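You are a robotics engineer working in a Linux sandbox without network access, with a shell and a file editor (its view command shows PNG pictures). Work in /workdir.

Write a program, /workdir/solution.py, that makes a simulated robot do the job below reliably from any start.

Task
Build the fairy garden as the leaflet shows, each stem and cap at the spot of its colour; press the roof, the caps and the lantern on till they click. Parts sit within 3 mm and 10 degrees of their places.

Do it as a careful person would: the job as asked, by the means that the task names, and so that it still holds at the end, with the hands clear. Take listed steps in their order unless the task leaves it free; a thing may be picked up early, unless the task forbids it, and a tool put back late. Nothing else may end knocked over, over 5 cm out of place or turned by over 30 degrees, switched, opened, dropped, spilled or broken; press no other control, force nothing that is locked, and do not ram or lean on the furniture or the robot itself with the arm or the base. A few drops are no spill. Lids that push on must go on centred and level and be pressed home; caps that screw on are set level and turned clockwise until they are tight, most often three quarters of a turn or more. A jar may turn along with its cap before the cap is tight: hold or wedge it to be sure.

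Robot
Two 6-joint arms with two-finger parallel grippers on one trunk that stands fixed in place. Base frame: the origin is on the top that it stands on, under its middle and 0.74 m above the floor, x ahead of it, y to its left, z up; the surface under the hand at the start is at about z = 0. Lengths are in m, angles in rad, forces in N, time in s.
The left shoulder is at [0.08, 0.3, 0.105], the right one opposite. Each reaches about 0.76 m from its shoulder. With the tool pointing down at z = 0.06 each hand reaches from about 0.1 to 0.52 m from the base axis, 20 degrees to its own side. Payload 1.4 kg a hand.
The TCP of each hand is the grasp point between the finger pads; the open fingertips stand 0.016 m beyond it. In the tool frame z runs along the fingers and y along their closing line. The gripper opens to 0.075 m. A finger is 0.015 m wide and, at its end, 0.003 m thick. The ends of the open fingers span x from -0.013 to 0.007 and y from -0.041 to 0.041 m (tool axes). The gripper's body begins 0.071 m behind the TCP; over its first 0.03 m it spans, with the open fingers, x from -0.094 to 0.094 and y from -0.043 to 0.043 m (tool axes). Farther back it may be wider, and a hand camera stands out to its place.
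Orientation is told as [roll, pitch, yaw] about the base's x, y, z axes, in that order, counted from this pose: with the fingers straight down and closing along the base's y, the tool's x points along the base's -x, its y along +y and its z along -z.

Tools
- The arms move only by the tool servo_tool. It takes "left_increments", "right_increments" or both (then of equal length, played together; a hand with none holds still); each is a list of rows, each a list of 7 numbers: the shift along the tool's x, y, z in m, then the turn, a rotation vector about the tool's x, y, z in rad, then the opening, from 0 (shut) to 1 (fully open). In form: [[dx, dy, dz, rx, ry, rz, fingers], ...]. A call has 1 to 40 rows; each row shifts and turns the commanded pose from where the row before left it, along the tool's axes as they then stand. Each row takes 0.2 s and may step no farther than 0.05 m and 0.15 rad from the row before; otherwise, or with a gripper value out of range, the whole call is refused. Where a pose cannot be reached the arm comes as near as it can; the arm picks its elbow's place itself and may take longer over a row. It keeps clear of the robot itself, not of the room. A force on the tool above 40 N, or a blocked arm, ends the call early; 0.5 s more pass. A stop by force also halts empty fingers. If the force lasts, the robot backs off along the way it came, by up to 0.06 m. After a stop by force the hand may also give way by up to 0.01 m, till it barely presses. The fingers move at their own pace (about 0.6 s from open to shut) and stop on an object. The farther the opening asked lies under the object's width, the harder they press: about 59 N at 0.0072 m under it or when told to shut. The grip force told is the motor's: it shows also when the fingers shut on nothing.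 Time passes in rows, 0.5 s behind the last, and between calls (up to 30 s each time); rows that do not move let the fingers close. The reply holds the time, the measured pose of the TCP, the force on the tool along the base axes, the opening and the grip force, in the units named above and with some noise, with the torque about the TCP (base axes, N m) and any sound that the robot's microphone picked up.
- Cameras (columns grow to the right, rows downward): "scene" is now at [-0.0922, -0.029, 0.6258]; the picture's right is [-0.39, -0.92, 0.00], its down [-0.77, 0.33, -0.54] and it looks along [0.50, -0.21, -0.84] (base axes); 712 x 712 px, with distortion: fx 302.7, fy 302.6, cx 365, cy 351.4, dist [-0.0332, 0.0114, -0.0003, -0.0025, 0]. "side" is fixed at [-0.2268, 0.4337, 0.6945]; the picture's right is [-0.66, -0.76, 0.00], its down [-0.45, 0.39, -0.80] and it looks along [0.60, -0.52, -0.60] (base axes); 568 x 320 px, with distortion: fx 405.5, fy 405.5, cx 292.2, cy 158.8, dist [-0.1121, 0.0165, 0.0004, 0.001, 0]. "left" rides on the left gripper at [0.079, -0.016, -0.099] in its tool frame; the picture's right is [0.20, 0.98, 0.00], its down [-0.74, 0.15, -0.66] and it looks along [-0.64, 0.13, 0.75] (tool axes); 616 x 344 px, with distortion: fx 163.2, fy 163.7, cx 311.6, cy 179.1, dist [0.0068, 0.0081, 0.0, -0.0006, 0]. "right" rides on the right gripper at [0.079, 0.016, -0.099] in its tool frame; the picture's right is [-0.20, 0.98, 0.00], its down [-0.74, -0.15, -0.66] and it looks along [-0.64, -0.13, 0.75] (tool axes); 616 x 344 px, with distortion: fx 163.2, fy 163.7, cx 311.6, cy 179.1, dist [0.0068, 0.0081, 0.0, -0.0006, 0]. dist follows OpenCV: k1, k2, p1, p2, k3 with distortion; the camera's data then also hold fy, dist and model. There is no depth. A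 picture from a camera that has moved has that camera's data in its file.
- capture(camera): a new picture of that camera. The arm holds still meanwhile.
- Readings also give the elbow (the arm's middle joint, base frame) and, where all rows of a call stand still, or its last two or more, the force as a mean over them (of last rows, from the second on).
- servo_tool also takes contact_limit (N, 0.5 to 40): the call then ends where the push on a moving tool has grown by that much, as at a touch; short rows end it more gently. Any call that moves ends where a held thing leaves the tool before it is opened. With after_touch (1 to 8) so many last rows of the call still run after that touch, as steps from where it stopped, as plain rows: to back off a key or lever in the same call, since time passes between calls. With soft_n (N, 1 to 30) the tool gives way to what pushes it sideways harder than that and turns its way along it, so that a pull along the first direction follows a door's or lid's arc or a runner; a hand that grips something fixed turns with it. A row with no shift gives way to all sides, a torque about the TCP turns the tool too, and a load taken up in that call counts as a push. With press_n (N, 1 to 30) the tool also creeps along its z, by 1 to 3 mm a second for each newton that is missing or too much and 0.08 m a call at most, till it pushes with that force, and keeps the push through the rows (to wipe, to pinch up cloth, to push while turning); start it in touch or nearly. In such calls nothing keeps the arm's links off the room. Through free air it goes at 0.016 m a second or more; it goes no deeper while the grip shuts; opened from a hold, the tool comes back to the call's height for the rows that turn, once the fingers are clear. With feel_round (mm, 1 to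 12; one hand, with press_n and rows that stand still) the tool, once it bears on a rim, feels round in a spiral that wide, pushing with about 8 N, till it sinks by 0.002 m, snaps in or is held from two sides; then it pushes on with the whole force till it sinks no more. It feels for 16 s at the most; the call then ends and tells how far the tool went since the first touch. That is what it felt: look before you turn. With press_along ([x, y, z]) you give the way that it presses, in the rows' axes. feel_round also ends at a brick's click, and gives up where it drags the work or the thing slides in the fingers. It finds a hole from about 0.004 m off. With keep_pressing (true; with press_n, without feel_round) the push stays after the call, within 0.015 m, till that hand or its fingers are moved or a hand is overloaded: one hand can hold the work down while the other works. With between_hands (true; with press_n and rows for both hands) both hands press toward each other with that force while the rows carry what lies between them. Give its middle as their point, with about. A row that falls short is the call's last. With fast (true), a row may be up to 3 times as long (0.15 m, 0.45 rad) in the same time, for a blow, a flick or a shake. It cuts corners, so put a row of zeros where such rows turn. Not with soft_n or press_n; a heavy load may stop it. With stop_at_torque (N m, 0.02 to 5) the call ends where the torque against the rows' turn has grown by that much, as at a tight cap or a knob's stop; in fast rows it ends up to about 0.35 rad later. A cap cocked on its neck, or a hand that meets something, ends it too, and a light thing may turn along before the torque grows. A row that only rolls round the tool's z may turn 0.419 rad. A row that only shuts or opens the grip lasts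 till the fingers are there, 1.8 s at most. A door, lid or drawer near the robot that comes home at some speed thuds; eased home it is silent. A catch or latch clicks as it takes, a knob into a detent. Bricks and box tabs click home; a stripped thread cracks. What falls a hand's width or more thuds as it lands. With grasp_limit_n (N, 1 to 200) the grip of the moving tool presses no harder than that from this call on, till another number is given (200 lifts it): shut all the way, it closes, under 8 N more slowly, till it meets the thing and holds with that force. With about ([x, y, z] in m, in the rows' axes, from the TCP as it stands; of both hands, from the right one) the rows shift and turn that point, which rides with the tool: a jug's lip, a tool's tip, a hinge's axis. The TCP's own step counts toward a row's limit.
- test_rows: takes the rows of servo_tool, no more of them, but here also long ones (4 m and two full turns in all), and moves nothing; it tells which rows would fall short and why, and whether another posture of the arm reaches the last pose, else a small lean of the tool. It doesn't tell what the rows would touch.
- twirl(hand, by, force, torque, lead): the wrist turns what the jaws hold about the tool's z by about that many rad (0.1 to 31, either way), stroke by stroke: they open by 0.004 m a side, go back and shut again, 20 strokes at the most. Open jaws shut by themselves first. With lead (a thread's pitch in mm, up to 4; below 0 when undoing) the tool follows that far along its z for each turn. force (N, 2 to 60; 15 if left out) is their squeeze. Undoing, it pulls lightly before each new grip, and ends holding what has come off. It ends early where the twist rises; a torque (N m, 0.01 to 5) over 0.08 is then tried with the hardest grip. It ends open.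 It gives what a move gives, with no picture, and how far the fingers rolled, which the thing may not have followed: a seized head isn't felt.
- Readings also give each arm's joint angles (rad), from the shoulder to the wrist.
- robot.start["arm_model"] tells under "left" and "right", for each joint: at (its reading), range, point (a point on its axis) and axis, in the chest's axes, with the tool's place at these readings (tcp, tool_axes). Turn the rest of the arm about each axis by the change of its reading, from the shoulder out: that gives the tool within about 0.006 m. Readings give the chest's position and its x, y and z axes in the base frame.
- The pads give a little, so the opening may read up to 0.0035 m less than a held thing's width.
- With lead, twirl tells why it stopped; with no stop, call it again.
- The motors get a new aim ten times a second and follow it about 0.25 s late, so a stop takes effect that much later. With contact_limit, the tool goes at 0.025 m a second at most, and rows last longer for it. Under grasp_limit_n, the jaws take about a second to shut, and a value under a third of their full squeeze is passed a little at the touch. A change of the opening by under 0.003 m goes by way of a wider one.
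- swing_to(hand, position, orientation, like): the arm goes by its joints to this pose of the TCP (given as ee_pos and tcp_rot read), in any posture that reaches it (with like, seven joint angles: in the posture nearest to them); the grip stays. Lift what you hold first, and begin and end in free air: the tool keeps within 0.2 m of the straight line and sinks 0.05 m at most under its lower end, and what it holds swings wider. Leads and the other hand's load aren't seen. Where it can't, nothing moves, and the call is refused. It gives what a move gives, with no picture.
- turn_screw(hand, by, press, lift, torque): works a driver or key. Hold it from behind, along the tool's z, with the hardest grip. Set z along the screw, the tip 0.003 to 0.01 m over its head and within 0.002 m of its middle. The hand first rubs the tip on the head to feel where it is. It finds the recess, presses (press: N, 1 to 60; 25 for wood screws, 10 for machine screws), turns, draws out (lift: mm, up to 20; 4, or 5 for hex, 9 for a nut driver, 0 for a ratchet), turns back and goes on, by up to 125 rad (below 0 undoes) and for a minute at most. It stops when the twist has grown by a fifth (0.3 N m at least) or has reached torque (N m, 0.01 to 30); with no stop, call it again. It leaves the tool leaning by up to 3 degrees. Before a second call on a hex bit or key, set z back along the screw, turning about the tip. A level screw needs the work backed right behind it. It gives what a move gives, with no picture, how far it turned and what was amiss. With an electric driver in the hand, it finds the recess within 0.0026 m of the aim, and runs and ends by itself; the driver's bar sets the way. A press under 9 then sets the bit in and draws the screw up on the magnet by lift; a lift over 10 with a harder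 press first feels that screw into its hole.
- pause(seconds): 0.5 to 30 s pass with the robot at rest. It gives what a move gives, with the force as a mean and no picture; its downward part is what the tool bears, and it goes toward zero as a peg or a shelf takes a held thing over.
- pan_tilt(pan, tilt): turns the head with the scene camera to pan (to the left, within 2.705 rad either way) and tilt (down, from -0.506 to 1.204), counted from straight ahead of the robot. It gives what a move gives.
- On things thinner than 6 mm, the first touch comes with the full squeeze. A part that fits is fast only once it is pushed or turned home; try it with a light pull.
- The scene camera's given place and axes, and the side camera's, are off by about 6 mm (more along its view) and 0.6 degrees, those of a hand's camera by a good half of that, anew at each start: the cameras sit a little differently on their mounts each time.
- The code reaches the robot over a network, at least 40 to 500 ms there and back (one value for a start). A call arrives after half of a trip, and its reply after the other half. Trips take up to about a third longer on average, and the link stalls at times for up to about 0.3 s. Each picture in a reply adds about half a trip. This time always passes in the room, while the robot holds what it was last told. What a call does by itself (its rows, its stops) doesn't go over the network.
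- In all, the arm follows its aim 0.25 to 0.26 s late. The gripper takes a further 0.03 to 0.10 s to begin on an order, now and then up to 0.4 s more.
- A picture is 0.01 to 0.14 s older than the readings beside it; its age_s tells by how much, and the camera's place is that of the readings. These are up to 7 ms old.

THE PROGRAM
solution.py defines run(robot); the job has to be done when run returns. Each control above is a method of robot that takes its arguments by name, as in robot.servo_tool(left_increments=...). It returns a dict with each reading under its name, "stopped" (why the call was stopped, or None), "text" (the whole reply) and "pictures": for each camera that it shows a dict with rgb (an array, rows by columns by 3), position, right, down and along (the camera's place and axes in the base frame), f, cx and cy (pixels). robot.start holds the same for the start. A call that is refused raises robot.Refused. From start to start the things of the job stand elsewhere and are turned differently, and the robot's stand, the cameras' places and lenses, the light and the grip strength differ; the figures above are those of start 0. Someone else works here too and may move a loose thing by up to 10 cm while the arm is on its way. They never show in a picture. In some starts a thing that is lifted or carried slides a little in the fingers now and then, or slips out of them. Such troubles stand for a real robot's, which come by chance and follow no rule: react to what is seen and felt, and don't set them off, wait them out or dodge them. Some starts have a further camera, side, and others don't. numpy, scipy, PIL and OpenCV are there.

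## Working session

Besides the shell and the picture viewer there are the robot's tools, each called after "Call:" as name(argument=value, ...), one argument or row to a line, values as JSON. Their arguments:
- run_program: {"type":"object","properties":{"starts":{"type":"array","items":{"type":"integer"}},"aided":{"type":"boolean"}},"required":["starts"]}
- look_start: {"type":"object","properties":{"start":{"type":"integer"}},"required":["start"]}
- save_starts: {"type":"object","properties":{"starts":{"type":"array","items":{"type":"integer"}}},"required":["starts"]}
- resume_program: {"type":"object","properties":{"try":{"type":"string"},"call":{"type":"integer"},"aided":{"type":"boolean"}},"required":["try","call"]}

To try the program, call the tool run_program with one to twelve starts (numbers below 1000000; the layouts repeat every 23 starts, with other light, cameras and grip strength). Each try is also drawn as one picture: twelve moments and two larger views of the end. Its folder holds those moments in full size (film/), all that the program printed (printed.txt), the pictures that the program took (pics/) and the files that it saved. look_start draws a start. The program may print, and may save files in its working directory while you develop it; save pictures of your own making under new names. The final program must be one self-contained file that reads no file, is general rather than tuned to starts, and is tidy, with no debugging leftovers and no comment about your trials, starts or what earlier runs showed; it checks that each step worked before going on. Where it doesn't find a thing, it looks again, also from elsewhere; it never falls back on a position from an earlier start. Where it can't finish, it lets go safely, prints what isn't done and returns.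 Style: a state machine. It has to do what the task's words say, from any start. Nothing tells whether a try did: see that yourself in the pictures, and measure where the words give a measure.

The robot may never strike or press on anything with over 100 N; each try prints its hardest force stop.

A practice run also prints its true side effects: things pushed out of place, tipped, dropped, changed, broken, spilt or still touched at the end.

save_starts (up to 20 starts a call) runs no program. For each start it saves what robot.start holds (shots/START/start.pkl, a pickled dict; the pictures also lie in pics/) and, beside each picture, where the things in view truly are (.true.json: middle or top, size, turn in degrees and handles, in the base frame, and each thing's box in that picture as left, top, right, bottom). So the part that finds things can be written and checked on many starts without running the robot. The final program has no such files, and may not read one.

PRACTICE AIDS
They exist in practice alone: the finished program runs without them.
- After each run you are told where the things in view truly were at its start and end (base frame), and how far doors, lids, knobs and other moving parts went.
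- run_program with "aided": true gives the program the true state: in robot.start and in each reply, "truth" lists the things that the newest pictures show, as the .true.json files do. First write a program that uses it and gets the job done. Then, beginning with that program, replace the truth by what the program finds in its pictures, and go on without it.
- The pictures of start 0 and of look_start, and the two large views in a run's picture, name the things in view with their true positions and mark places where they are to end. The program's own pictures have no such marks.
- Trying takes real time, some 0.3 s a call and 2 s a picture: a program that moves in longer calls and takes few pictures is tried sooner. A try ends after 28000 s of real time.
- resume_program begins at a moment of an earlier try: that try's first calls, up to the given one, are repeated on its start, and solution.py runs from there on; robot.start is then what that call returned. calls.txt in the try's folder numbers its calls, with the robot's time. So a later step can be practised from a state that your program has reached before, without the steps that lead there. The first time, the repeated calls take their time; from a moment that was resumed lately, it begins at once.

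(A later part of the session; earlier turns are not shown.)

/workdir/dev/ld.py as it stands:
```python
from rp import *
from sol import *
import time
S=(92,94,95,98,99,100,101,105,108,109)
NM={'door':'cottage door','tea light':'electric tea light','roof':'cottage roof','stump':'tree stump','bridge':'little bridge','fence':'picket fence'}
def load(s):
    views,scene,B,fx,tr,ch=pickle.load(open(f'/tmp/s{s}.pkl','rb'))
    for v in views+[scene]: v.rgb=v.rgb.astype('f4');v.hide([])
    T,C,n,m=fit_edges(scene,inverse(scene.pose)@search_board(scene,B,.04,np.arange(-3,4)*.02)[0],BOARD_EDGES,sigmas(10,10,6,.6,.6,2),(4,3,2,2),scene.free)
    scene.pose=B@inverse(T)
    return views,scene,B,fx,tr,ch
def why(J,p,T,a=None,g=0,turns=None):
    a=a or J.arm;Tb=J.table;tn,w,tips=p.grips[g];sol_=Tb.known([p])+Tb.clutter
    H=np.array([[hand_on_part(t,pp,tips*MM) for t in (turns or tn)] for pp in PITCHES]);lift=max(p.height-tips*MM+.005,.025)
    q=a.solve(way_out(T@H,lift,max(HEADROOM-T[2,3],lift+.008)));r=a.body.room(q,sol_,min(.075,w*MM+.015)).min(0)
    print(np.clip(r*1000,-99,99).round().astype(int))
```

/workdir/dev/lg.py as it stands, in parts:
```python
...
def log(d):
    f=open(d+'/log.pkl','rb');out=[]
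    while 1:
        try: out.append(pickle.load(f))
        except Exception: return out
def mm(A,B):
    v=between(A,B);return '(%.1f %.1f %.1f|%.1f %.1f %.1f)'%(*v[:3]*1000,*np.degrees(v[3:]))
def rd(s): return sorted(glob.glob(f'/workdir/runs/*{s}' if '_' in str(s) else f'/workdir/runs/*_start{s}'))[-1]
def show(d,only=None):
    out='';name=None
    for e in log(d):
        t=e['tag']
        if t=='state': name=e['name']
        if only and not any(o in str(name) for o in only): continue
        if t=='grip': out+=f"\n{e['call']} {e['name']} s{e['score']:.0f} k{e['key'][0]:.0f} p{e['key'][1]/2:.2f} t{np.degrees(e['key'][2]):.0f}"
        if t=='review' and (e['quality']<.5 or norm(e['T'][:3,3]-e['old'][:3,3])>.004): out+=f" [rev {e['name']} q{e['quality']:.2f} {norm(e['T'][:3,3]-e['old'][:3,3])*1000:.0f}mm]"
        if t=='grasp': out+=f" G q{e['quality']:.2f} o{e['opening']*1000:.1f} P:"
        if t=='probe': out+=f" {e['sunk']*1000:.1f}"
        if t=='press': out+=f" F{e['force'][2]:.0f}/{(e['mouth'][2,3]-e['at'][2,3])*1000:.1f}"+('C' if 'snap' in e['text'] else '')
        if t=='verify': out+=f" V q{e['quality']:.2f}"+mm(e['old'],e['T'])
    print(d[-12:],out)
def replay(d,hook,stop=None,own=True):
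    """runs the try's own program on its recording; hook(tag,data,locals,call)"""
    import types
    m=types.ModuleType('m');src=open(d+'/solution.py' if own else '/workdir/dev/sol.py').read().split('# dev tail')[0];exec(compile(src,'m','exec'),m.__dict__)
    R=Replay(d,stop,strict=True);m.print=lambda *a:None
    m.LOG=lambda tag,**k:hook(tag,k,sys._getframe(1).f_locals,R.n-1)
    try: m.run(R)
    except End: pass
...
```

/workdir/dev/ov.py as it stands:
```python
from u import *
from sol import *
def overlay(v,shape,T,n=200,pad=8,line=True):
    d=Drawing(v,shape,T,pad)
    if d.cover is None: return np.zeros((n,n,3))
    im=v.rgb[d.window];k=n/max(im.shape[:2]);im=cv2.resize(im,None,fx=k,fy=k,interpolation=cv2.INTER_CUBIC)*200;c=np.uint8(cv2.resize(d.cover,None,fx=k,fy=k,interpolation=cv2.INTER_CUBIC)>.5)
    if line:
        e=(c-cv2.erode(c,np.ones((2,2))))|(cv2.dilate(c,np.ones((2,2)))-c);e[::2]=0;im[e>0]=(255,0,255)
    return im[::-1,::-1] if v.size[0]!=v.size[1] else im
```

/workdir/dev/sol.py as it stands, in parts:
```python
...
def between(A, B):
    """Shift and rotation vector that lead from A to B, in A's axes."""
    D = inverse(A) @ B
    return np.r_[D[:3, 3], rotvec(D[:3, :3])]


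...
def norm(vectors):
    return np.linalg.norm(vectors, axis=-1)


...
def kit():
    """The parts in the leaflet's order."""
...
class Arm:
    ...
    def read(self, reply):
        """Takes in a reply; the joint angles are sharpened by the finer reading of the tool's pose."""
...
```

Call:
run_program(
  starts=[115,116,117,118,119,120,121,122,123,124,125,126],
  aided=true,
)

```text
start 115: the program ran to its end; ended at 1090 s after 615 calls; force stops 0; side effects: none; picture: runs/016_start115/film.png
truly, at the start (base frame, m): garden base middle [0.327, -0.189, 0.015], turned -78.0 degrees; electric tea light middle [0.139, -0.073, 0.017], turned -102.0 degrees; lower storey middle [0.286, 0.013, 0.023], turned -90.0 degrees; upper storey middle [0.38, 0.015, 0.019], turned -90.0 degrees; chimney pot middle [0.44, 0.014, 0.01], turned -62.0 degrees; cottage door middle [0.213, 0.12, 0.025], turned -99.0 degrees; picket fence middle [0.253, 0.113, 0.021], turned -99.0 degrees; picket fence middle [0.292, 0.107, 0.021], turned -99.0 degrees; picket fence middle [0.332, 0.101, 0.021], turned -99.0 degrees; tall stem middle [0.38, -0.407, 0.03], turned -107.0 degrees; medium stem middle [0.406, -0.474, 0.023], turned -66.0 degrees; short stem middle [0.419, -0.525, 0.016], turned -106.0 degrees; lamp post middle [0.428, -0.388, 0.033], turned -85.0 degrees; tree stump middle [0.489, -0.52, 0.01], turned -89.0 degrees; little bridge middle [0.151, -0.373, 0.016], turned -98.0 degrees; cottage roof middle [0.462, 0.111, 0.032], turned -76.0 degrees
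truly, at the end (base frame, m): garden base middle [0.327, -0.189, 0.015], turned -78.0 degrees; electric tea light middle [0.346, -0.109, 0.037], turned -135.0 degrees; lower storey middle [0.348, -0.109, 0.043], turned -76.0 degrees; upper storey middle [0.348, -0.109, 0.078], turned -78.0 degrees; chimney pot middle [0.348, -0.109, 0.156], turned -65.0 degrees; cottage door middle [0.313, -0.116, 0.033], turned -78.0 degrees; picket fence middle [0.245, -0.16, 0.029], turned -79.0 degrees; picket fence middle [0.234, -0.105, 0.029], turned -78.0 degrees; picket fence middle [0.267, -0.265, 0.029], turned 101.0 degrees; tall stem middle [0.392, -0.229, 0.05], turned -81.0 degrees; medium stem middle [0.401, -0.289, 0.043], turned -38.0 degrees; short stem middle [0.343, -0.296, 0.036], turned -77.0 degrees; lamp post middle [0.273, -0.08, 0.053], turned 61.0 degrees; tree stump middle [0.292, -0.313, 0.03], turned -77.0 degrees; little bridge middle [0.298, -0.208, 0.029], turned -78.0 degrees; cottage roof middle [0.348, -0.109, 0.122], turned -93.0 degrees
cpu 23 calls 616

start 116: the program ran to its end; ended at 1431 s after 881 calls; force stops 0; side effects: fg stump is still touched; picture: runs/016_start116/film.png
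truly, at the start (base frame, m): garden base middle [0.259, -0.284, 0.015], turned -91.0 degrees; electric tea light middle [0.182, -0.09, 0.017], turned -99.0 degrees; lower storey middle [0.28, -0.095, 0.023], turned -92.0 degrees; upper storey middle [0.361, -0.091, 0.019], turned -115.0 degrees; chimney pot middle [0.45, -0.098, 0.01], turned -93.0 degrees; cottage door middle [0.232, -0.001, 0.025], turned -81.0 degrees; picket fence middle [0.272, 0.005, 0.021], turned -81.0 degrees; picket fence middle [0.311, 0.011, 0.021], turned -81.0 degrees; picket fence middle [0.351, 0.017, 0.021], turned -81.0 degrees; tall stem middle [0.37, -0.489, 0.03], turned -127.0 degrees; medium stem middle [0.403, -0.535, 0.023], turned -95.0 degrees; short stem middle [0.362, -0.637, 0.016], turned -128.0 degrees; lamp post middle [0.423, -0.384, 0.033], turned -59.0 degrees; tree stump middle [0.497, -0.555, 0.01], turned -98.0 degrees; little bridge middle [0.109, -0.478, 0.016], turned -95.0 degrees; cottage roof middle [0.431, 0.023, 0.032], turned -96.0 degrees
truly, at the end (base frame, m): garden base middle [0.259, -0.284, 0.015], turned -91.0 degrees; electric tea light middle [0.297, -0.21, 0.037], turned -129.0 degrees; lower storey middle [0.297, -0.21, 0.043], turned -92.0 degrees; upper storey middle [0.296, -0.21, 0.078], turned -89.0 degrees; chimney pot middle [0.296, -0.21, 0.156], turned -108.0 degrees; cottage door middle [0.262, -0.209, 0.033], turned -90.0 degrees; picket fence middle [0.272, 0.005, 0.021], turned -81.0 degrees; picket fence middle [0.312, 0.011, 0.021], turned -81.0 degrees; picket fence middle [0.351, 0.017, 0.021], turned -81.0 degrees; tall stem middle [0.314, -0.337, 0.05], turned -98.0 degrees; medium stem middle [0.308, -0.397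, 0.043], turned -83.0 degrees; short stem middle [0.25, -0.392, 0.036], turned -100.0 degrees; lamp post middle [0.232, -0.165, 0.053], turned 77.0 degrees; tree stump middle [0.497, -0.554, 0.01], turned -98.0 degrees; little bridge middle [0.109, -0.478, 0.016], turned -95.0 degrees; cottage roof middle [0.296, -0.21, 0.122], turned -125.0 degrees
lantern back_off it doesn't go in
blue cap back_off it doesn't go in
stump grasp out of reach
stump recover out of reach
stump recover out of reach
stump recover out of reach
stump recover out of reach
not done: stump
not done: bridge
not done: fence
not done: fence
not done: fence
cpu 25 calls 882

start 117: the program ran to its end; ended at 1058 s after 678 calls; force stops 0; side effects: none; picture: runs/016_start117/film.png
truly, at the start (base frame, m): garden base middle [0.293, -0.344, 0.015], turned -86.0 degrees; electric tea light middle [0.208, -0.131, 0.017], turned -113.0 degrees; lower storey middle [0.287, -0.139, 0.023], turned -84.0 degrees; upper storey middle [0.391, -0.146, 0.019], turned -98.0 degrees; chimney pot middle [0.392, -0.056, 0.01], turned -92.0 degrees; cottage door middle [0.227, -0.044, 0.025], turned -94.0 degrees; picket fence middle [0.267, -0.046, 0.021], turned -94.0 degrees; picket fence middle [0.307, -0.049, 0.021], turned -94.0 degrees; picket fence middle [0.347, -0.051, 0.021], turned -94.0 degrees; tall stem middle [0.44, -0.43, 0.03], turned -64.0 degrees; medium stem middle [0.44, -0.495, 0.023], turned -98.0 degrees; short stem middle [0.393, -0.588, 0.016], turned -87.0 degrees; lamp post middle [0.501, -0.558, 0.033], turned -114.0 degrees; tree stump middle [0.477, -0.692, 0.01], turned -127.0 degrees; little bridge middle [0.129, -0.518, 0.016], turned -68.0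 degrees; cottage roof middle [0.471, -0.027, 0.032], turned -89.0 degrees
truly, at the end (base frame, m): garden base middle [0.293, -0.344, 0.015], turned -86.0 degrees; electric tea light middle [0.323, -0.267, 0.037], turned -153.0 degrees; lower storey middle [0.325, -0.267, 0.043], turned -84.0 degrees; upper storey middle [0.324, -0.266, 0.078], turned -83.0 degrees; chimney pot middle [0.325, -0.266, 0.156], turned -115.0 degrees; cottage door middle [0.289, -0.269, 0.033], turned -86.0 degrees; picket fence middle [0.224, -0.411, 0.029], turned 94.0 degrees; picket fence middle [0.215, -0.303, 0.029], turned 94.0 degrees; picket fence middle [0.212, -0.248, 0.029], turned -86.0 degrees; tall stem middle [0.352, -0.392, 0.05], turned -59.0 degrees; medium stem middle [0.353, -0.452, 0.043], turned -94.0 degrees; short stem middle [0.294, -0.452, 0.036], turned -66.0 degrees; lamp post middle [0.255, -0.228, 0.053], turned -78.0 degrees; tree stump middle [0.477, -0.692, 0.01], turned -127.0 degrees; little bridge middle [0.262, -0.358, 0.029], turned -86.0 degrees; cottage roof middle [0.324, -0.266, 0.122], turned -113.0 degrees
stump approach out of reach
stump recover out of reach
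stump recover out of reach
stump recover out of reach
not done: stump
cpu 23 calls 679

start 118: the program ran to its end; ended at 1189 s after 705 calls; force stops 0; side effects: fg stump is still touched; picture: runs/016_start118/film.png
truly, at the start (base frame, m): garden base middle [0.307, -0.083, 0.015], turned -83.0 degrees; electric tea light middle [0.138, -0.017, 0.017], turned -118.0 degrees; lower storey middle [0.275, 0.122, 0.023], turned -88.0 degrees; upper storey middle [0.348, 0.14, 0.019], turned -91.0 degrees; chimney pot middle [0.474, 0.13, 0.01], turned -90.0 degrees; cottage door middle [0.161, 0.206, 0.025], turned -91.0 degrees; picket fence middle [0.201, 0.206, 0.021], turned -91.0 degrees; picket fence middle [0.241, 0.205, 0.021], turned -91.0 degrees; picket fence middle [0.281, 0.204, 0.021], turned -91.0 degrees; tall stem middle [0.463, -0.198, 0.03], turned -64.0 degrees; medium stem middle [0.315, -0.386, 0.023], turned -117.0 degrees; short stem middle [0.367, -0.431, 0.016], turned -81.0 degrees; lamp post middle [0.363, -0.347, 0.033], turned -126.0 degrees; tree stump middle [0.441, -0.422, 0.01], turned -64.0 degrees; little bridge middle [0.144, -0.355, 0.016], turned -115.0 degrees; cottage roof middle [0.545, 0.181, 0.032], turned -85.0 degrees
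truly, at the end (base frame, m): garden base middle [0.308, -0.083, 0.015], turned -83.0 degrees; electric tea light middle [0.333, -0.005, 0.037], turned 160.0 degrees; lower storey middle [0.334, -0.004, 0.043], turned -81.0 degrees; upper storey middle [0.349, 0.235, 0.025], turned 77.0 degrees; chimney pot middle [0.474, 0.13, 0.01], turned -90.0 degrees; cottage door middle [0.299, -0.008, 0.033], turned -83.0 degrees; picket fence middle [0.201, 0.207, 0.021], turned -91.0 degrees; picket fence middle [0.241, 0.206, 0.021], turned -92.0 degrees; picket fence middle [0.281, 0.205, 0.021], turned -92.0 degrees; tall stem middle [0.37, -0.128, 0.05], turned -56.0 degrees; medium stem middle [0.373, -0.188, 0.043], turned -80.0 degrees; short stem middle [0.315, -0.192, 0.036], turned -16.0 degrees; lamp post middle [0.263, 0.03, 0.053], turned -58.0 degrees; tree stump middle [0.265, -0.201, 0.048], turned -55.0 degrees; little bridge middle [0.144, -0.355, 0.016], turned -115.0 degrees; cottage roof middle [0.545, 0.181, 0.032], turned -85.0 degrees
tea light grasp not gripped
upper storey grasp stopped in row 13 (right hand): the held thing left the tool; the comm
upper storey seek not found
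upper storey seek not found
upper storey seek not found
blue cap back_off it doesn't go in
stump back_off it doesn't go in
not done: upper storey
not done: roof
not done: chimney pot
not done: stump
not done: bridge
not done: fence
not done: fence
not done: fence
cpu 47 calls 706

start 119: the program ran to its end; ended at 1347 s after 698 calls; force stops 0; side effects: none; picture: runs/016_start119/film.png
truly, at the start (base frame, m): garden base middle [0.347, -0.288, 0.015], turned -91.0 degrees; electric tea light middle [0.101, -0.147, 0.017], turned -118.0 degrees; lower storey middle [0.31, -0.101, 0.023], turned -89.0 degrees; upper storey middle [0.4, -0.097, 0.019], turned -79.0 degrees; chimney pot middle [0.457, -0.077, 0.01], turned -92.0 degrees; cottage door middle [0.205, 0.01, 0.025], turned -94.0 degrees; picket fence middle [0.244, 0.007, 0.021], turned -94.0 degrees; picket fence middle [0.284, 0.004, 0.021], turned -94.0 degrees; picket fence middle [0.324, 0.001, 0.021], turned -94.0 degrees; tall stem middle [0.265, -0.485, 0.03], turned -53.0 degrees; medium stem middle [0.362, -0.527, 0.023], turned -108.0 degrees; short stem middle [0.315, -0.577, 0.016], turned -114.0 degrees; lamp post middle [0.448, -0.492, 0.033], turned -107.0 degrees; tree stump middle [0.572, -0.584, 0.01], turned -122.0 degrees; little bridge middle [0.172, -0.522, 0.016], turned -77.0 degrees; cottage roof middle [0.436, 0.023, 0.032], turned -79.0 degrees
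truly, at the end (base frame, m): garden base middle [0.347, -0.288, 0.015], turned -91.0 degrees; electric tea light middle [0.384, -0.214, 0.037], turned -148.0 degrees; lower storey middle [0.385, -0.214, 0.043], turned -91.0 degrees; upper storey middle [0.385, -0.214, 0.078], turned -90.0 degrees; chimney pot middle [0.385, -0.214, 0.156], turned -105.0 degrees; cottage door middle [0.35, -0.213, 0.033], turned -91.0 degrees; picket fence middle [0.274, -0.241, 0.029], turned -91.0 degrees; picket fence middle [0.274, -0.185, 0.029], turned -91.0 degrees; picket fence middle [0.272, -0.348, 0.029], turned 89.0 degrees; tall stem middle [0.402, -0.341, 0.05], turned -24.0 degrees; medium stem middle [0.397, -0.401, 0.043], turned -92.0 degrees; short stem middle [0.34, -0.396, 0.036], turned -85.0 degrees; lamp post middle [0.319, -0.17, 0.053], turned -47.0 degrees; tree stump middle [0.286, -0.401, 0.03], turned 175.0 degrees; little bridge middle [0.315, -0.3, 0.029], turned -91.0 degrees; cottage roof middle [0.385, -0.214, 0.122], turned -110.0 degrees
stump back_off it doesn't go in
cpu 24 calls 699

start 120: the program ran to its end; ended at 1061 s after 584 calls; force stops 0; side effects: none; picture: runs/016_start120/film.png
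truly, at the start (base frame, m): garden base middle [0.346, -0.195, 0.015], turned -79.0 degrees; electric tea light middle [0.181, -0.082, 0.017], turned -85.0 degrees; lower storey middle [0.31, 0.056, 0.023], turned -91.0 degrees; upper storey middle [0.397, 0.025, 0.019], turned -99.0 degrees; chimney pot middle [0.405, 0.089, 0.01], turned -72.0 degrees; cottage door middle [0.131, 0.114, 0.025], turned -90.0 degrees; picket fence middle [0.171, 0.114, 0.021], turned -90.0 degrees; picket fence middle [0.211, 0.114, 0.021], turned -90.0 degrees; picket fence middle [0.251, 0.114, 0.021], turned -90.0 degrees; tall stem middle [0.386, -0.388, 0.03], turned -116.0 degrees; medium stem middle [0.343, -0.455, 0.023], turned -123.0 degrees; short stem middle [0.356, -0.509, 0.016], turned -88.0 degrees; lamp post middle [0.45, -0.411, 0.033], turned -98.0 degrees; tree stump middle [0.429, -0.505, 0.01], turned -63.0 degrees; cottage roof middle [0.542, 0.088, 0.032], turned -72.0 degrees; toadstool cap middle [0.306, -0.396, 0.012], turned -83.0 degrees
truly, at the end (base frame, m): garden base middle [0.346, -0.195, 0.015], turned -79.0 degrees; electric tea light middle [0.367, -0.115, 0.037], turned -120.0 degrees; lower storey middle [0.369, -0.114, 0.043], turned -79.0 degrees; upper storey middle [0.368, -0.115, 0.078], turned -76.0 degrees; chimney pot middle [0.368, -0.115, 0.156], turned -88.0 degrees; cottage door middle [0.334, -0.121, 0.033], turned -79.0 degrees; picket fence middle [0.285, -0.269, 0.029], turned 101.0 degrees; picket fence middle [0.255, -0.109, 0.029], turned -79.0 degrees; picket fence middle [0.265, -0.164, 0.029], turned -79.0 degrees; tall stem middle [0.411, -0.235, 0.05], turned -93.0 degrees; medium stem middle [0.418, -0.295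, 0.043], turned -97.0 degrees; short stem middle [0.361, -0.302, 0.036], turned -111.0 degrees; lamp post middle [0.295, -0.084, 0.053], turned -42.0 degrees; tree stump middle [0.309, -0.318, 0.03], turned -38.0 degrees; little bridge middle [0.317, -0.213, 0.029], turned -79.0 degrees; cottage roof middle [0.368, -0.115, 0.122], turned -89.0 degrees
cpu 26 calls 585

start 121: the program ran to its end; ended at 976 s after 550 calls; force stops 0; side effects: none; picture: runs/016_start121/film.png
truly, at the start (base frame, m): garden base middle [0.288, -0.086, 0.015], turned -89.0 degrees; electric tea light middle [0.215, 0.094, 0.017], turned -98.0 degrees; lower storey middle [0.29, 0.115, 0.023], turned -56.0 degrees; upper storey middle [0.384, 0.108, 0.019], turned -109.0 degrees; chimney pot middle [0.43, 0.039, 0.01], turned -116.0 degrees; cottage door middle [0.196, 0.212, 0.025], turned -87.0 degrees; picket fence middle [0.236, 0.214, 0.021], turned -87.0 degrees; picket fence middle [0.276, 0.216, 0.021], turned -87.0 degrees; picket fence middle [0.316, 0.218, 0.021], turned -87.0 degrees; tall stem middle [0.433, -0.208, 0.03], turned -92.0 degrees; medium stem middle [0.401, -0.32, 0.023], turned -60.0 degrees; short stem middle [0.414, -0.453, 0.016], turned -95.0 degrees; lamp post middle [0.393, -0.271, 0.033], turned -64.0 degrees; tree stump middle [0.489, -0.432, 0.01], turned -54.0 degrees; little bridge middle [0.165, -0.355, 0.016], turned -65.0 degrees; cottage roof middle [0.442, 0.224, 0.032], turned -99.0 degrees
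truly, at the end (base frame, m): garden base middle [0.288, -0.086, 0.015], turned -89.0 degrees; electric tea light middle [0.322, -0.011, 0.037], turned -159.0 degrees; lower storey middle [0.324, -0.011, 0.043], turned -89.0 degrees; upper storey middle [0.324, -0.01, 0.078], turned -90.0 degrees; chimney pot middle [0.323, -0.011, 0.156], turned -127.0 degrees; cottage door middle [0.288, -0.012, 0.033], turned -89.0 degrees; picket fence middle [0.213, 0.014, 0.029], turned -89.0 degrees; picket fence middle [0.277, 0.217, 0.021], turned -87.0 degrees; picket fence middle [0.319, 0.219, 0.021], turned -87.0 degrees; tall stem middle [0.345, -0.138, 0.05], turned -75.0 degrees; medium stem middle [0.342, -0.197, 0.043], turned -42.0 degrees; short stem middle [0.284, -0.195, 0.036], turned 59.0 degrees; lamp post middle [0.256, 0.031, 0.053], turned 44.0 degrees; tree stump middle [0.23, -0.202, 0.03], turned 81.0 degrees; little bridge middle [0.165, -0.355, 0.016], turned -65.0 degrees; cottage roof middle [0.324, -0.01, 0.122], turned -140.0 degrees
bridge approach out of reach
bridge approach out of reach
bridge approach out of reach
bridge approach out of reach
fence approach out of reach
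fence approach the arm was held up
fence approach out of reach
not done: bridge
not done: fence
not done: fence
cpu 30 calls 551

start 122: the program ran to its end; ended at 1539 s after 945 calls; force stops 0; side effects: none; picture: runs/016_start122/film.png
truly, at the start (base frame, m): garden base middle [0.259, -0.336, 0.015], turned -93.0 degrees; electric tea light middle [0.152, -0.149, 0.017], turned -61.0 degrees; lower storey middle [0.288, -0.14, 0.023], turned -123.0 degrees; upper storey middle [0.452, -0.251, 0.019], turned -112.0 degrees; chimney pot middle [0.356, -0.15, 0.01], turned -93.0 degrees; cottage door middle [0.087, -0.059, 0.025], turned -71.0 degrees; picket fence middle [0.125, -0.046, 0.021], turned -71.0 degrees; picket fence middle [0.163, -0.033, 0.021], turned -71.0 degrees; picket fence middle [0.201, -0.02, 0.021], turned -71.0 degrees; tall stem middle [0.476, -0.473, 0.03], turned -80.0 degrees; medium stem middle [0.436, -0.487, 0.023], turned -96.0 degrees; short stem middle [0.465, -0.65, 0.016], turned -97.0 degrees; lamp post middle [0.481, -0.531, 0.033], turned -58.0 degrees; tree stump middle [0.445, -0.699, 0.01], turned -85.0 degrees; little bridge middle [0.33, -0.545, 0.016], turned -103.0 degrees; cottage roof middle [0.484, -0.025, 0.032], turned -86.0 degrees
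truly, at the end (base frame, m): garden base middle [0.259, -0.337, 0.015], turned -93.0 degrees; electric tea light middle [0.298, -0.263, 0.037], turned -77.0 degrees; lower storey middle [0.299, -0.263, 0.043], turned -89.0 degrees; upper storey middle [0.298, -0.264, 0.078], turned -89.0 degrees; chimney pot middle [0.298, -0.264, 0.156], turned -109.0 degrees; cottage door middle [0.264, -0.262, 0.033], turned -92.0 degrees; picket fence middle [0.118, -0.049, 0.021], turned -71.0 degrees; picket fence middle [0.189, -0.232, 0.029], turned -93.0 degrees; picket fence middle [0.194, -0.022, 0.021], turned -71.0 degrees; tall stem middle [0.312, -0.391, 0.05], turned -84.0 degrees; medium stem middle [0.306, -0.451, 0.043], turned -96.0 degrees; short stem middle [0.248, -0.444, 0.036], turned -101.0 degrees; lamp post middle [0.481, -0.531, 0.033], turned -58.0 degrees; tree stump middle [0.194, -0.448, 0.03], turned -74.0 degrees; little bridge middle [0.226, -0.347, 0.029], turned -93.0 degrees; cottage roof middle [0.298, -0.264, 0.122], turned -99.0 degrees
lamp post plan no way to grip it
lamp post plan no way to grip it
lamp post plan no way to grip it
lamp post plan no way to grip it
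stump grasp the arm was held up
stump back_off it doesn't go in
fence grasp not gripped
not done: lamp post
not done: lantern
not done: fence
not done: fence
cpu 43 calls 946

start 123: the program ran to its end; ended at 961 s after 609 calls; force stops 0; side effects: none; picture: runs/016_start123/film.png
truly, at the start (base frame, m): garden base middle [0.296, -0.247, 0.015], turned -84.0 degrees; electric tea light middle [0.08, -0.105, 0.017], turned -69.0 degrees; lower storey middle [0.239, -0.039, 0.023], turned -82.0 degrees; upper storey middle [0.316, 0.002, 0.019], turned -102.0 degrees; chimney pot middle [0.431, -0.028, 0.01], turned -110.0 degrees; cottage door middle [0.135, 0.047, 0.025], turned -90.0 degrees; picket fence middle [0.175, 0.047, 0.021], turned -90.0 degrees; picket fence middle [0.215, 0.047, 0.021], turned -90.0 degrees; picket fence middle [0.255, 0.047, 0.021], turned -90.0 degrees; tall stem middle [0.351, -0.432, 0.03], turned -68.0 degrees; medium stem middle [0.288, -0.438, 0.023], turned -79.0 degrees; short stem middle [0.327, -0.533, 0.016], turned -66.0 degrees; lamp post middle [0.409, -0.45, 0.033], turned -86.0 degrees; tree stump middle [0.413, -0.562, 0.01], turned -113.0 degrees; little bridge middle [0.066, -0.452, 0.016], turned -86.0 degrees; cottage roof middle [0.415, 0.057, 0.032], turned -76.0 degrees
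truly, at the end (base frame, m): garden base middle [0.296, -0.247, 0.015], turned -84.0 degrees; electric tea light middle [0.324, -0.169, 0.037], turned -124.0 degrees; lower storey middle [0.326, -0.169, 0.043], turned -83.0 degrees; upper storey middle [0.325, -0.169, 0.078], turned -81.0 degrees; chimney pot middle [0.325, -0.169, 0.156], turned -119.0 degrees; cottage door middle [0.29, -0.173, 0.033], turned -84.0 degrees; picket fence middle [0.175, 0.047, 0.021], turned -90.0 degrees; picket fence middle [0.215, 0.047, 0.021], turned -90.0 degrees; picket fence middle [0.255, 0.047, 0.021], turned -90.0 degrees; tall stem middle [0.357, -0.293, 0.05], turned -45.0 degrees; medium stem middle [0.36, -0.353, 0.043], turned -59.0 degrees; short stem middle [0.301, -0.355, 0.036], turned -47.0 degrees; lamp post middle [0.254, -0.133, 0.053], turned 69.0 degrees; tree stump middle [0.249, -0.367, 0.03], turned -124.0 degrees; little bridge middle [0.066, -0.452, 0.016], turned -86.0 degrees; cottage roof middle [0.325, -0.169, 0.122], turned -56.0 degrees
roof back_off it doesn't go in
yellow cap approach out of reach
yellow cap approach out of reach
yellow cap approach out of reach
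yellow cap approach out of reach
bridge plan no way to grip it
bridge plan no way to grip it
not done: yellow cap
not done: bridge
not done: fence
not done: fence
not done: fence
cpu 32 calls 610

start 124: the program ran to its end; ended at 1053 s after 549 calls; force stops 0; side effects: none; picture: runs/016_start124/film.png
truly, at the start (base frame, m): garden base middle [0.335, -0.39, 0.015], turned -90.0 degrees; electric tea light middle [0.141, -0.323, 0.017], turned -67.0 degrees; lower storey middle [0.297, -0.179, 0.023], turned -70.0 degrees; upper storey middle [0.38, -0.175, 0.019], turned -89.0 degrees; chimney pot middle [0.463, -0.183, 0.01], turned -86.0 degrees; cottage door middle [0.127, -0.092, 0.025], turned -84.0 degrees; picket fence middle [0.167, -0.088, 0.021], turned -84.0 degrees; picket fence middle [0.207, -0.084, 0.021], turned -84.0 degrees; picket fence middle [0.247, -0.079, 0.021], turned -84.0 degrees; tall stem middle [0.364, -0.588, 0.03], turned -82.0 degrees; medium stem middle [0.336, -0.689, 0.023], turned -104.0 degrees; short stem middle [0.257, -0.667, 0.016], turned -112.0 degrees; lamp post middle [0.439, -0.569, 0.033], turned -74.0 degrees; tree stump middle [0.528, -0.691, 0.01], turned -76.0 degrees; little bridge middle [0.129, -0.528, 0.016], turned -85.0 degrees; cottage roof middle [0.39, -0.072, 0.032], turned -92.0 degrees
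truly, at the end (base frame, m): garden base middle [0.335, -0.39, 0.015], turned -90.0 degrees; electric tea light middle [0.141, -0.323, 0.017], turned -67.0 degrees; lower storey middle [0.372, -0.315, 0.043], turned -89.0 degrees; upper storey middle [0.372, -0.316, 0.078], turned -89.0 degrees; chimney pot middle [0.372, -0.316, 0.156], turned -102.0 degrees; cottage door middle [0.336, -0.315, 0.033], turned -90.0 degrees; picket fence middle [0.168, -0.088, 0.021], turned -84.0 degrees; picket fence middle [0.261, -0.289, 0.029], turned -90.0 degrees; picket fence middle [0.248, -0.079, 0.021], turned -84.0 degrees; tall stem middle [0.391, -0.442, 0.05], turned -67.0 degrees; medium stem middle [0.387, -0.502, 0.043], turned -71.0 degrees; short stem middle [0.329, -0.498, 0.036], turned -95.0 degrees; lamp post middle [0.305, -0.273, 0.053], turned -43.0 degrees; tree stump middle [0.276, -0.504, 0.03], turned -77.0 degrees; little bridge middle [0.304, -0.403, 0.029], turned -90.0 degrees; cottage roof middle [0.372, -0.316, 0.122], turned -123.0 degrees
tea light plan no way to grip it
tea light plan no way to grip it
tea light plan no way to grip it
tea light plan no way to grip it
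fence approach out of reach
fence approach out of reach
fence approach out of reach
not done: tea light
not done: fence
not done: fence
cpu 30 calls 550

start 125: the program ran to its end; ended at 1555 s after 1076 calls; force stops 0; side effects: none; picture: runs/016_start125/film.png
truly, at the start (base frame, m): garden base middle [0.267, -0.284, 0.015], turned -93.0 degrees; electric tea light middle [0.102, -0.129, 0.017], turned -114.0 degrees; lower storey middle [0.278, -0.094, 0.023], turned -90.0 degrees; upper storey middle [0.393, -0.083, 0.019], turned -77.0 degrees; chimney pot middle [0.418, -0.203, 0.01], turned -100.0 degrees; cottage door middle [0.211, 0.0, 0.025], turned -86.0 degrees; picket fence middle [0.251, 0.002, 0.021], turned -86.0 degrees; picket fence middle [0.291, 0.005, 0.021], turned -86.0 degrees; picket fence middle [0.331, 0.008, 0.021], turned -86.0 degrees; tall stem middle [0.414, -0.37, 0.03], turned -124.0 degrees; medium stem middle [0.371, -0.497, 0.023], turned -68.0 degrees; short stem middle [0.369, -0.54, 0.016], turned -80.0 degrees; lamp post middle [0.478, -0.478, 0.033], turned -71.0 degrees; tree stump middle [0.456, -0.627, 0.01], turned -120.0 degrees; little bridge middle [0.11, -0.514, 0.016], turned -62.0 degrees; cottage roof middle [0.418, 0.02, 0.032], turned -89.0 degrees
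truly, at the end (base frame, m): garden base middle [0.267, -0.284, 0.015], turned -93.0 degrees; electric tea light middle [0.307, -0.21, 0.037], turned -149.0 degrees; lower storey middle [0.308, -0.211, 0.043], turned -91.0 degrees; upper storey middle [0.307, -0.211, 0.078], turned -91.0 degrees; chimney pot middle [0.307, -0.211, 0.156], turned -57.0 degrees; cottage door middle [0.272, -0.209, 0.033], turned -92.0 degrees; picket fence middle [0.197, -0.179, 0.029], turned -93.0 degrees; picket fence middle [0.195, -0.235, 0.029], turned -93.0 degrees; picket fence middle [0.328, 0.008, 0.021], turned -86.0 degrees; tall stem middle [0.321, -0.339, 0.05], turned -126.0 degrees; medium stem middle [0.314, -0.398, 0.043], turned -57.0 degrees; short stem middle [0.256, -0.391, 0.036], turned -71.0 degrees; lamp post middle [0.242, -0.165, 0.053], turned -11.0 degrees; tree stump middle [0.202, -0.395, 0.03], turned -108.0 degrees; little bridge middle [0.235, -0.294, 0.029], turned -93.0 degrees; cottage roof middle [0.307, -0.211, 0.122], turned -108.0 degrees
lamp post back_off it doesn't go in
blue cap back_off it doesn't go in
stump back_off it doesn't go in
fence plan no way to grip it
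fence plan no way to grip it
fence plan no way to grip it
fence plan no way to grip it
not done: fence
cpu 37 calls 1077

start 126: the program ran to its end; ended at 1429 s after 820 calls; force stops 0; side effects: none; picture: runs/016_start126/film.png
truly, at the start (base frame, m): garden base middle [0.273, -0.338, 0.015], turned -94.0 degrees; electric tea light middle [0.189, -0.141, 0.017], turned -112.0 degrees; lower storey middle [0.299, -0.138, 0.023], turned -94.0 degrees; upper storey middle [0.468, -0.265, 0.019], turned -75.0 degrees; chimney pot middle [0.401, -0.199, 0.01], turned -95.0 degrees; cottage door middle [0.196, -0.056, 0.025], turned -91.0 degrees; picket fence middle [0.236, -0.056, 0.021], turned -91.0 degrees; picket fence middle [0.276, -0.057, 0.021], turned -91.0 degrees; picket fence middle [0.316, -0.057, 0.021], turned -91.0 degrees; tall stem middle [0.461, -0.487, 0.03], turned -95.0 degrees; medium stem middle [0.388, -0.603, 0.023], turned -93.0 degrees; short stem middle [0.462, -0.655, 0.016], turned -108.0 degrees; lamp post middle [0.487, -0.535, 0.033], turned -110.0 degrees; tree stump middle [0.514, -0.644, 0.01], turned -117.0 degrees; little bridge middle [0.213, -0.541, 0.016], turned -81.0 degrees; cottage roof middle [0.479, -0.045, 0.032], turned -102.0 degrees
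truly, at the end (base frame, m): garden base middle [0.273, -0.338, 0.015], turned -94.0 degrees; electric tea light middle [0.313, -0.265, 0.037], turned -146.0 degrees; lower storey middle [0.314, -0.266, 0.043], turned -94.0 degrees; upper storey middle [0.314, -0.266, 0.078], turned -94.0 degrees; chimney pot middle [0.314, -0.266, 0.156], turned -82.0 degrees; cottage door middle [0.279, -0.264, 0.033], turned -94.0 degrees; picket fence middle [0.205, -0.231, 0.029], turned -94.0 degrees; picket fence middle [0.201, -0.287, 0.029], turned -94.0 degrees; picket fence middle [0.195, -0.394, 0.029], turned -94.0 degrees; tall stem middle [0.325, -0.394, 0.05], turned -97.0 degrees; medium stem middle [0.317, -0.453, 0.043], turned -82.0 degrees; short stem middle [0.259, -0.445, 0.036], turned -97.0 degrees; lamp post middle [0.251, -0.218, 0.053], turned -93.0 degrees; tree stump middle [0.205, -0.448, 0.03], turned -167.0 degrees; little bridge middle [0.24, -0.347, 0.029], turned -93.0 degrees; cottage roof middle [0.314, -0.266, 0.122], turned -123.0 degrees
fence approach out of reach
cpu 24 calls 821
```

```bash
cd /workdir/dev && export OMP_NUM_THREADS=1 OPENBLAS_NUM_THREADS=1 && python - <<'E'
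s=open('lg.py').read()
a=s.index('def show');b=s.index('def replay')
s=s[:a]+'''def show(d,only=None):
    out='';name=None
    for e in log(d):
        t=e['tag']
        if t=='state': name=e['name'];st=e['state']
        if only and not any(o in str(name) for o in only): continue
        if t=='grip':
            H=e['hold'];out+=f"\\n{e['call']} {e['name']} {e['side'][0]} s{e['score']:.0f} p{np.arcsin(H[2,0]):.2f} t{np.degrees(np.arctan2(-H[0,1],H[1,1])):.0f} r{e['rooms'][0]*1e3:.0f}/{e['rooms'][1]*1e3:.0f}"+(' STOP' if e['spot'] is not None else '')
        if t=='review' and (e['quality']<.55 or norm(e['T'][:3,3]-e['old'][:3,3])>.005): out+=f" [rev {e['name']} q{e['quality']:.2f} {norm(e['T'][:3,3]-e['old'][:3,3])*1000:.0f}mm]"
        if t=='grasp' and only: out+=f" G o{e['opening']*1000:.1f}"+mm(e['old'],e['tool'])
        if t=='measure' and only: out+=f" M{e['call']} q{e['quality']:.2f}"+mm(e['old']@e['pinch'],e['T']@e['pinch'])
        if t=='probe': out+=f" {e['sunk']*1000:.1f}"+('<%.1f,%.1f>'%tuple(e['landing'][:2]*1000) if only else '')
        if t=='press': out+=f" F{e['asked']}/{e['at'][2]*1000:.1f}"+('C' if e['clicked'] else '')
        if t=='seated' and (only or norm(e['at'])>.003): out+=" S(%.1f %.1f %.1f)"%tuple(e['at']*1000)
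        if t=='verify' and (only or e['quality']<.6 or norm(between(e['old'],e['T'])[:3])>.002): out+=f" V q{e['quality']:.2f}"+mm(e['old'],e['T'])
        if t=='trouble': out+=f" !{e['call']} {st} {e['text'][:20]}"
    print(d[-12:],out if only else out.replace('\\n',' | '))
'''+s[b:]
open('lg.py','w').write(s)
E
python - <<'E'
from lg import *
import collections
tab=collections.defaultdict(list)
for s in range(115,127):
    L=log(rd(s));cnt=collections.Counter();name=None
    for e in L:
        if e['tag']=='state' and e['state']=='probe': cnt[e['name']]+=1
    for p in {p.name:0 for p in kit()}: tab[p].append(cnt[p])
for p,v in tab.items(): print('%-13s'%p,' '.join('%2d'%x for x in v))
N=[e for s in range(115,127) for e in log(rd(s)) if e['tag']=='nudge']
E=np.array([e['e'] for e in N])*1000;W=np.array([e['way'] for e in N])
for j in range(6): print(j,'moved',(W[:,j]!=0).mean().round(2),'e*way mean/sd',(E[:,j]*W[:,j])[W[:,j]!=0].mean().round(2),(E[:,j]*W[:,j])[W[:,j]!=0].std().round(2),'still sd',E[W[:,j]==0,j].std().round(2))
A=np.array([e['left'] for s in range(115,127) for e in log(rd(s)) if e['tag']=='align']);print(len(N),len(A),np.percentile(A,[50,75,90,97]))
E
```

```text
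door           3  6  1  1  2  2  1  2  1  1  2 11
tea light      1  1  1  1  1  1  1  1  2  0  1  1
lower storey   1  1  1  1  1  1  1  1  1  1  1  1
upper storey   1  1  1  0  1  1  1  1  1  1  1  1
roof           4  4  6  0  3  4  3  8 15  7 12  2
chimney pot    1  2  1  0  1  1  1  1  1  1  1  1
lamp post      1  1  1  1  1  1  1  0  1  1 16  2
tall stem      1  1  1  1  1  1  1  1  1  1  1  1
medium stem    3  1  1  1  1  1  1  1  1  3  2  1
short stem     3  1  1  5  2  1  1  6  1  1  1  1
lantern        1 15  1  1  2  1  1  0  1  1  1  5
purple cap     1  1  1  1  2  1  1  1  1  3  1  1
yellow cap     1  1  1  1  1  1  1  1  0  1  1  1
blue cap       1 15  4 15  1  1  1  1  2  1 15  1
stump          1  0  0 14 15  1  1 15  1  1 15  1
bridge         2  0  4  0  1  1  0  1  0  1  1  1
fence          6  0  9  0  3  5  1  9  0  1  2 16
0 moved 0.1 e*way mean/sd 0.53 5.35 still sd 1.95
1 moved 0.66 e*way mean/sd -0.49 4.53 still sd 1.23
2 moved 0.11 e*way mean/sd 1.22 6.51 still sd 0.86
3 moved 0.61 e*way mean/sd 0.34 4.4 still sd 0.89
4 moved 0.52 e*way mean/sd 0.72 3.29 still sd 0.89
5 moved 0.64 e*way mean/sd 0.03 3.98 still sd 1.44
2209 471 [0.7677 0.9387 1.5839 3.8585]
```

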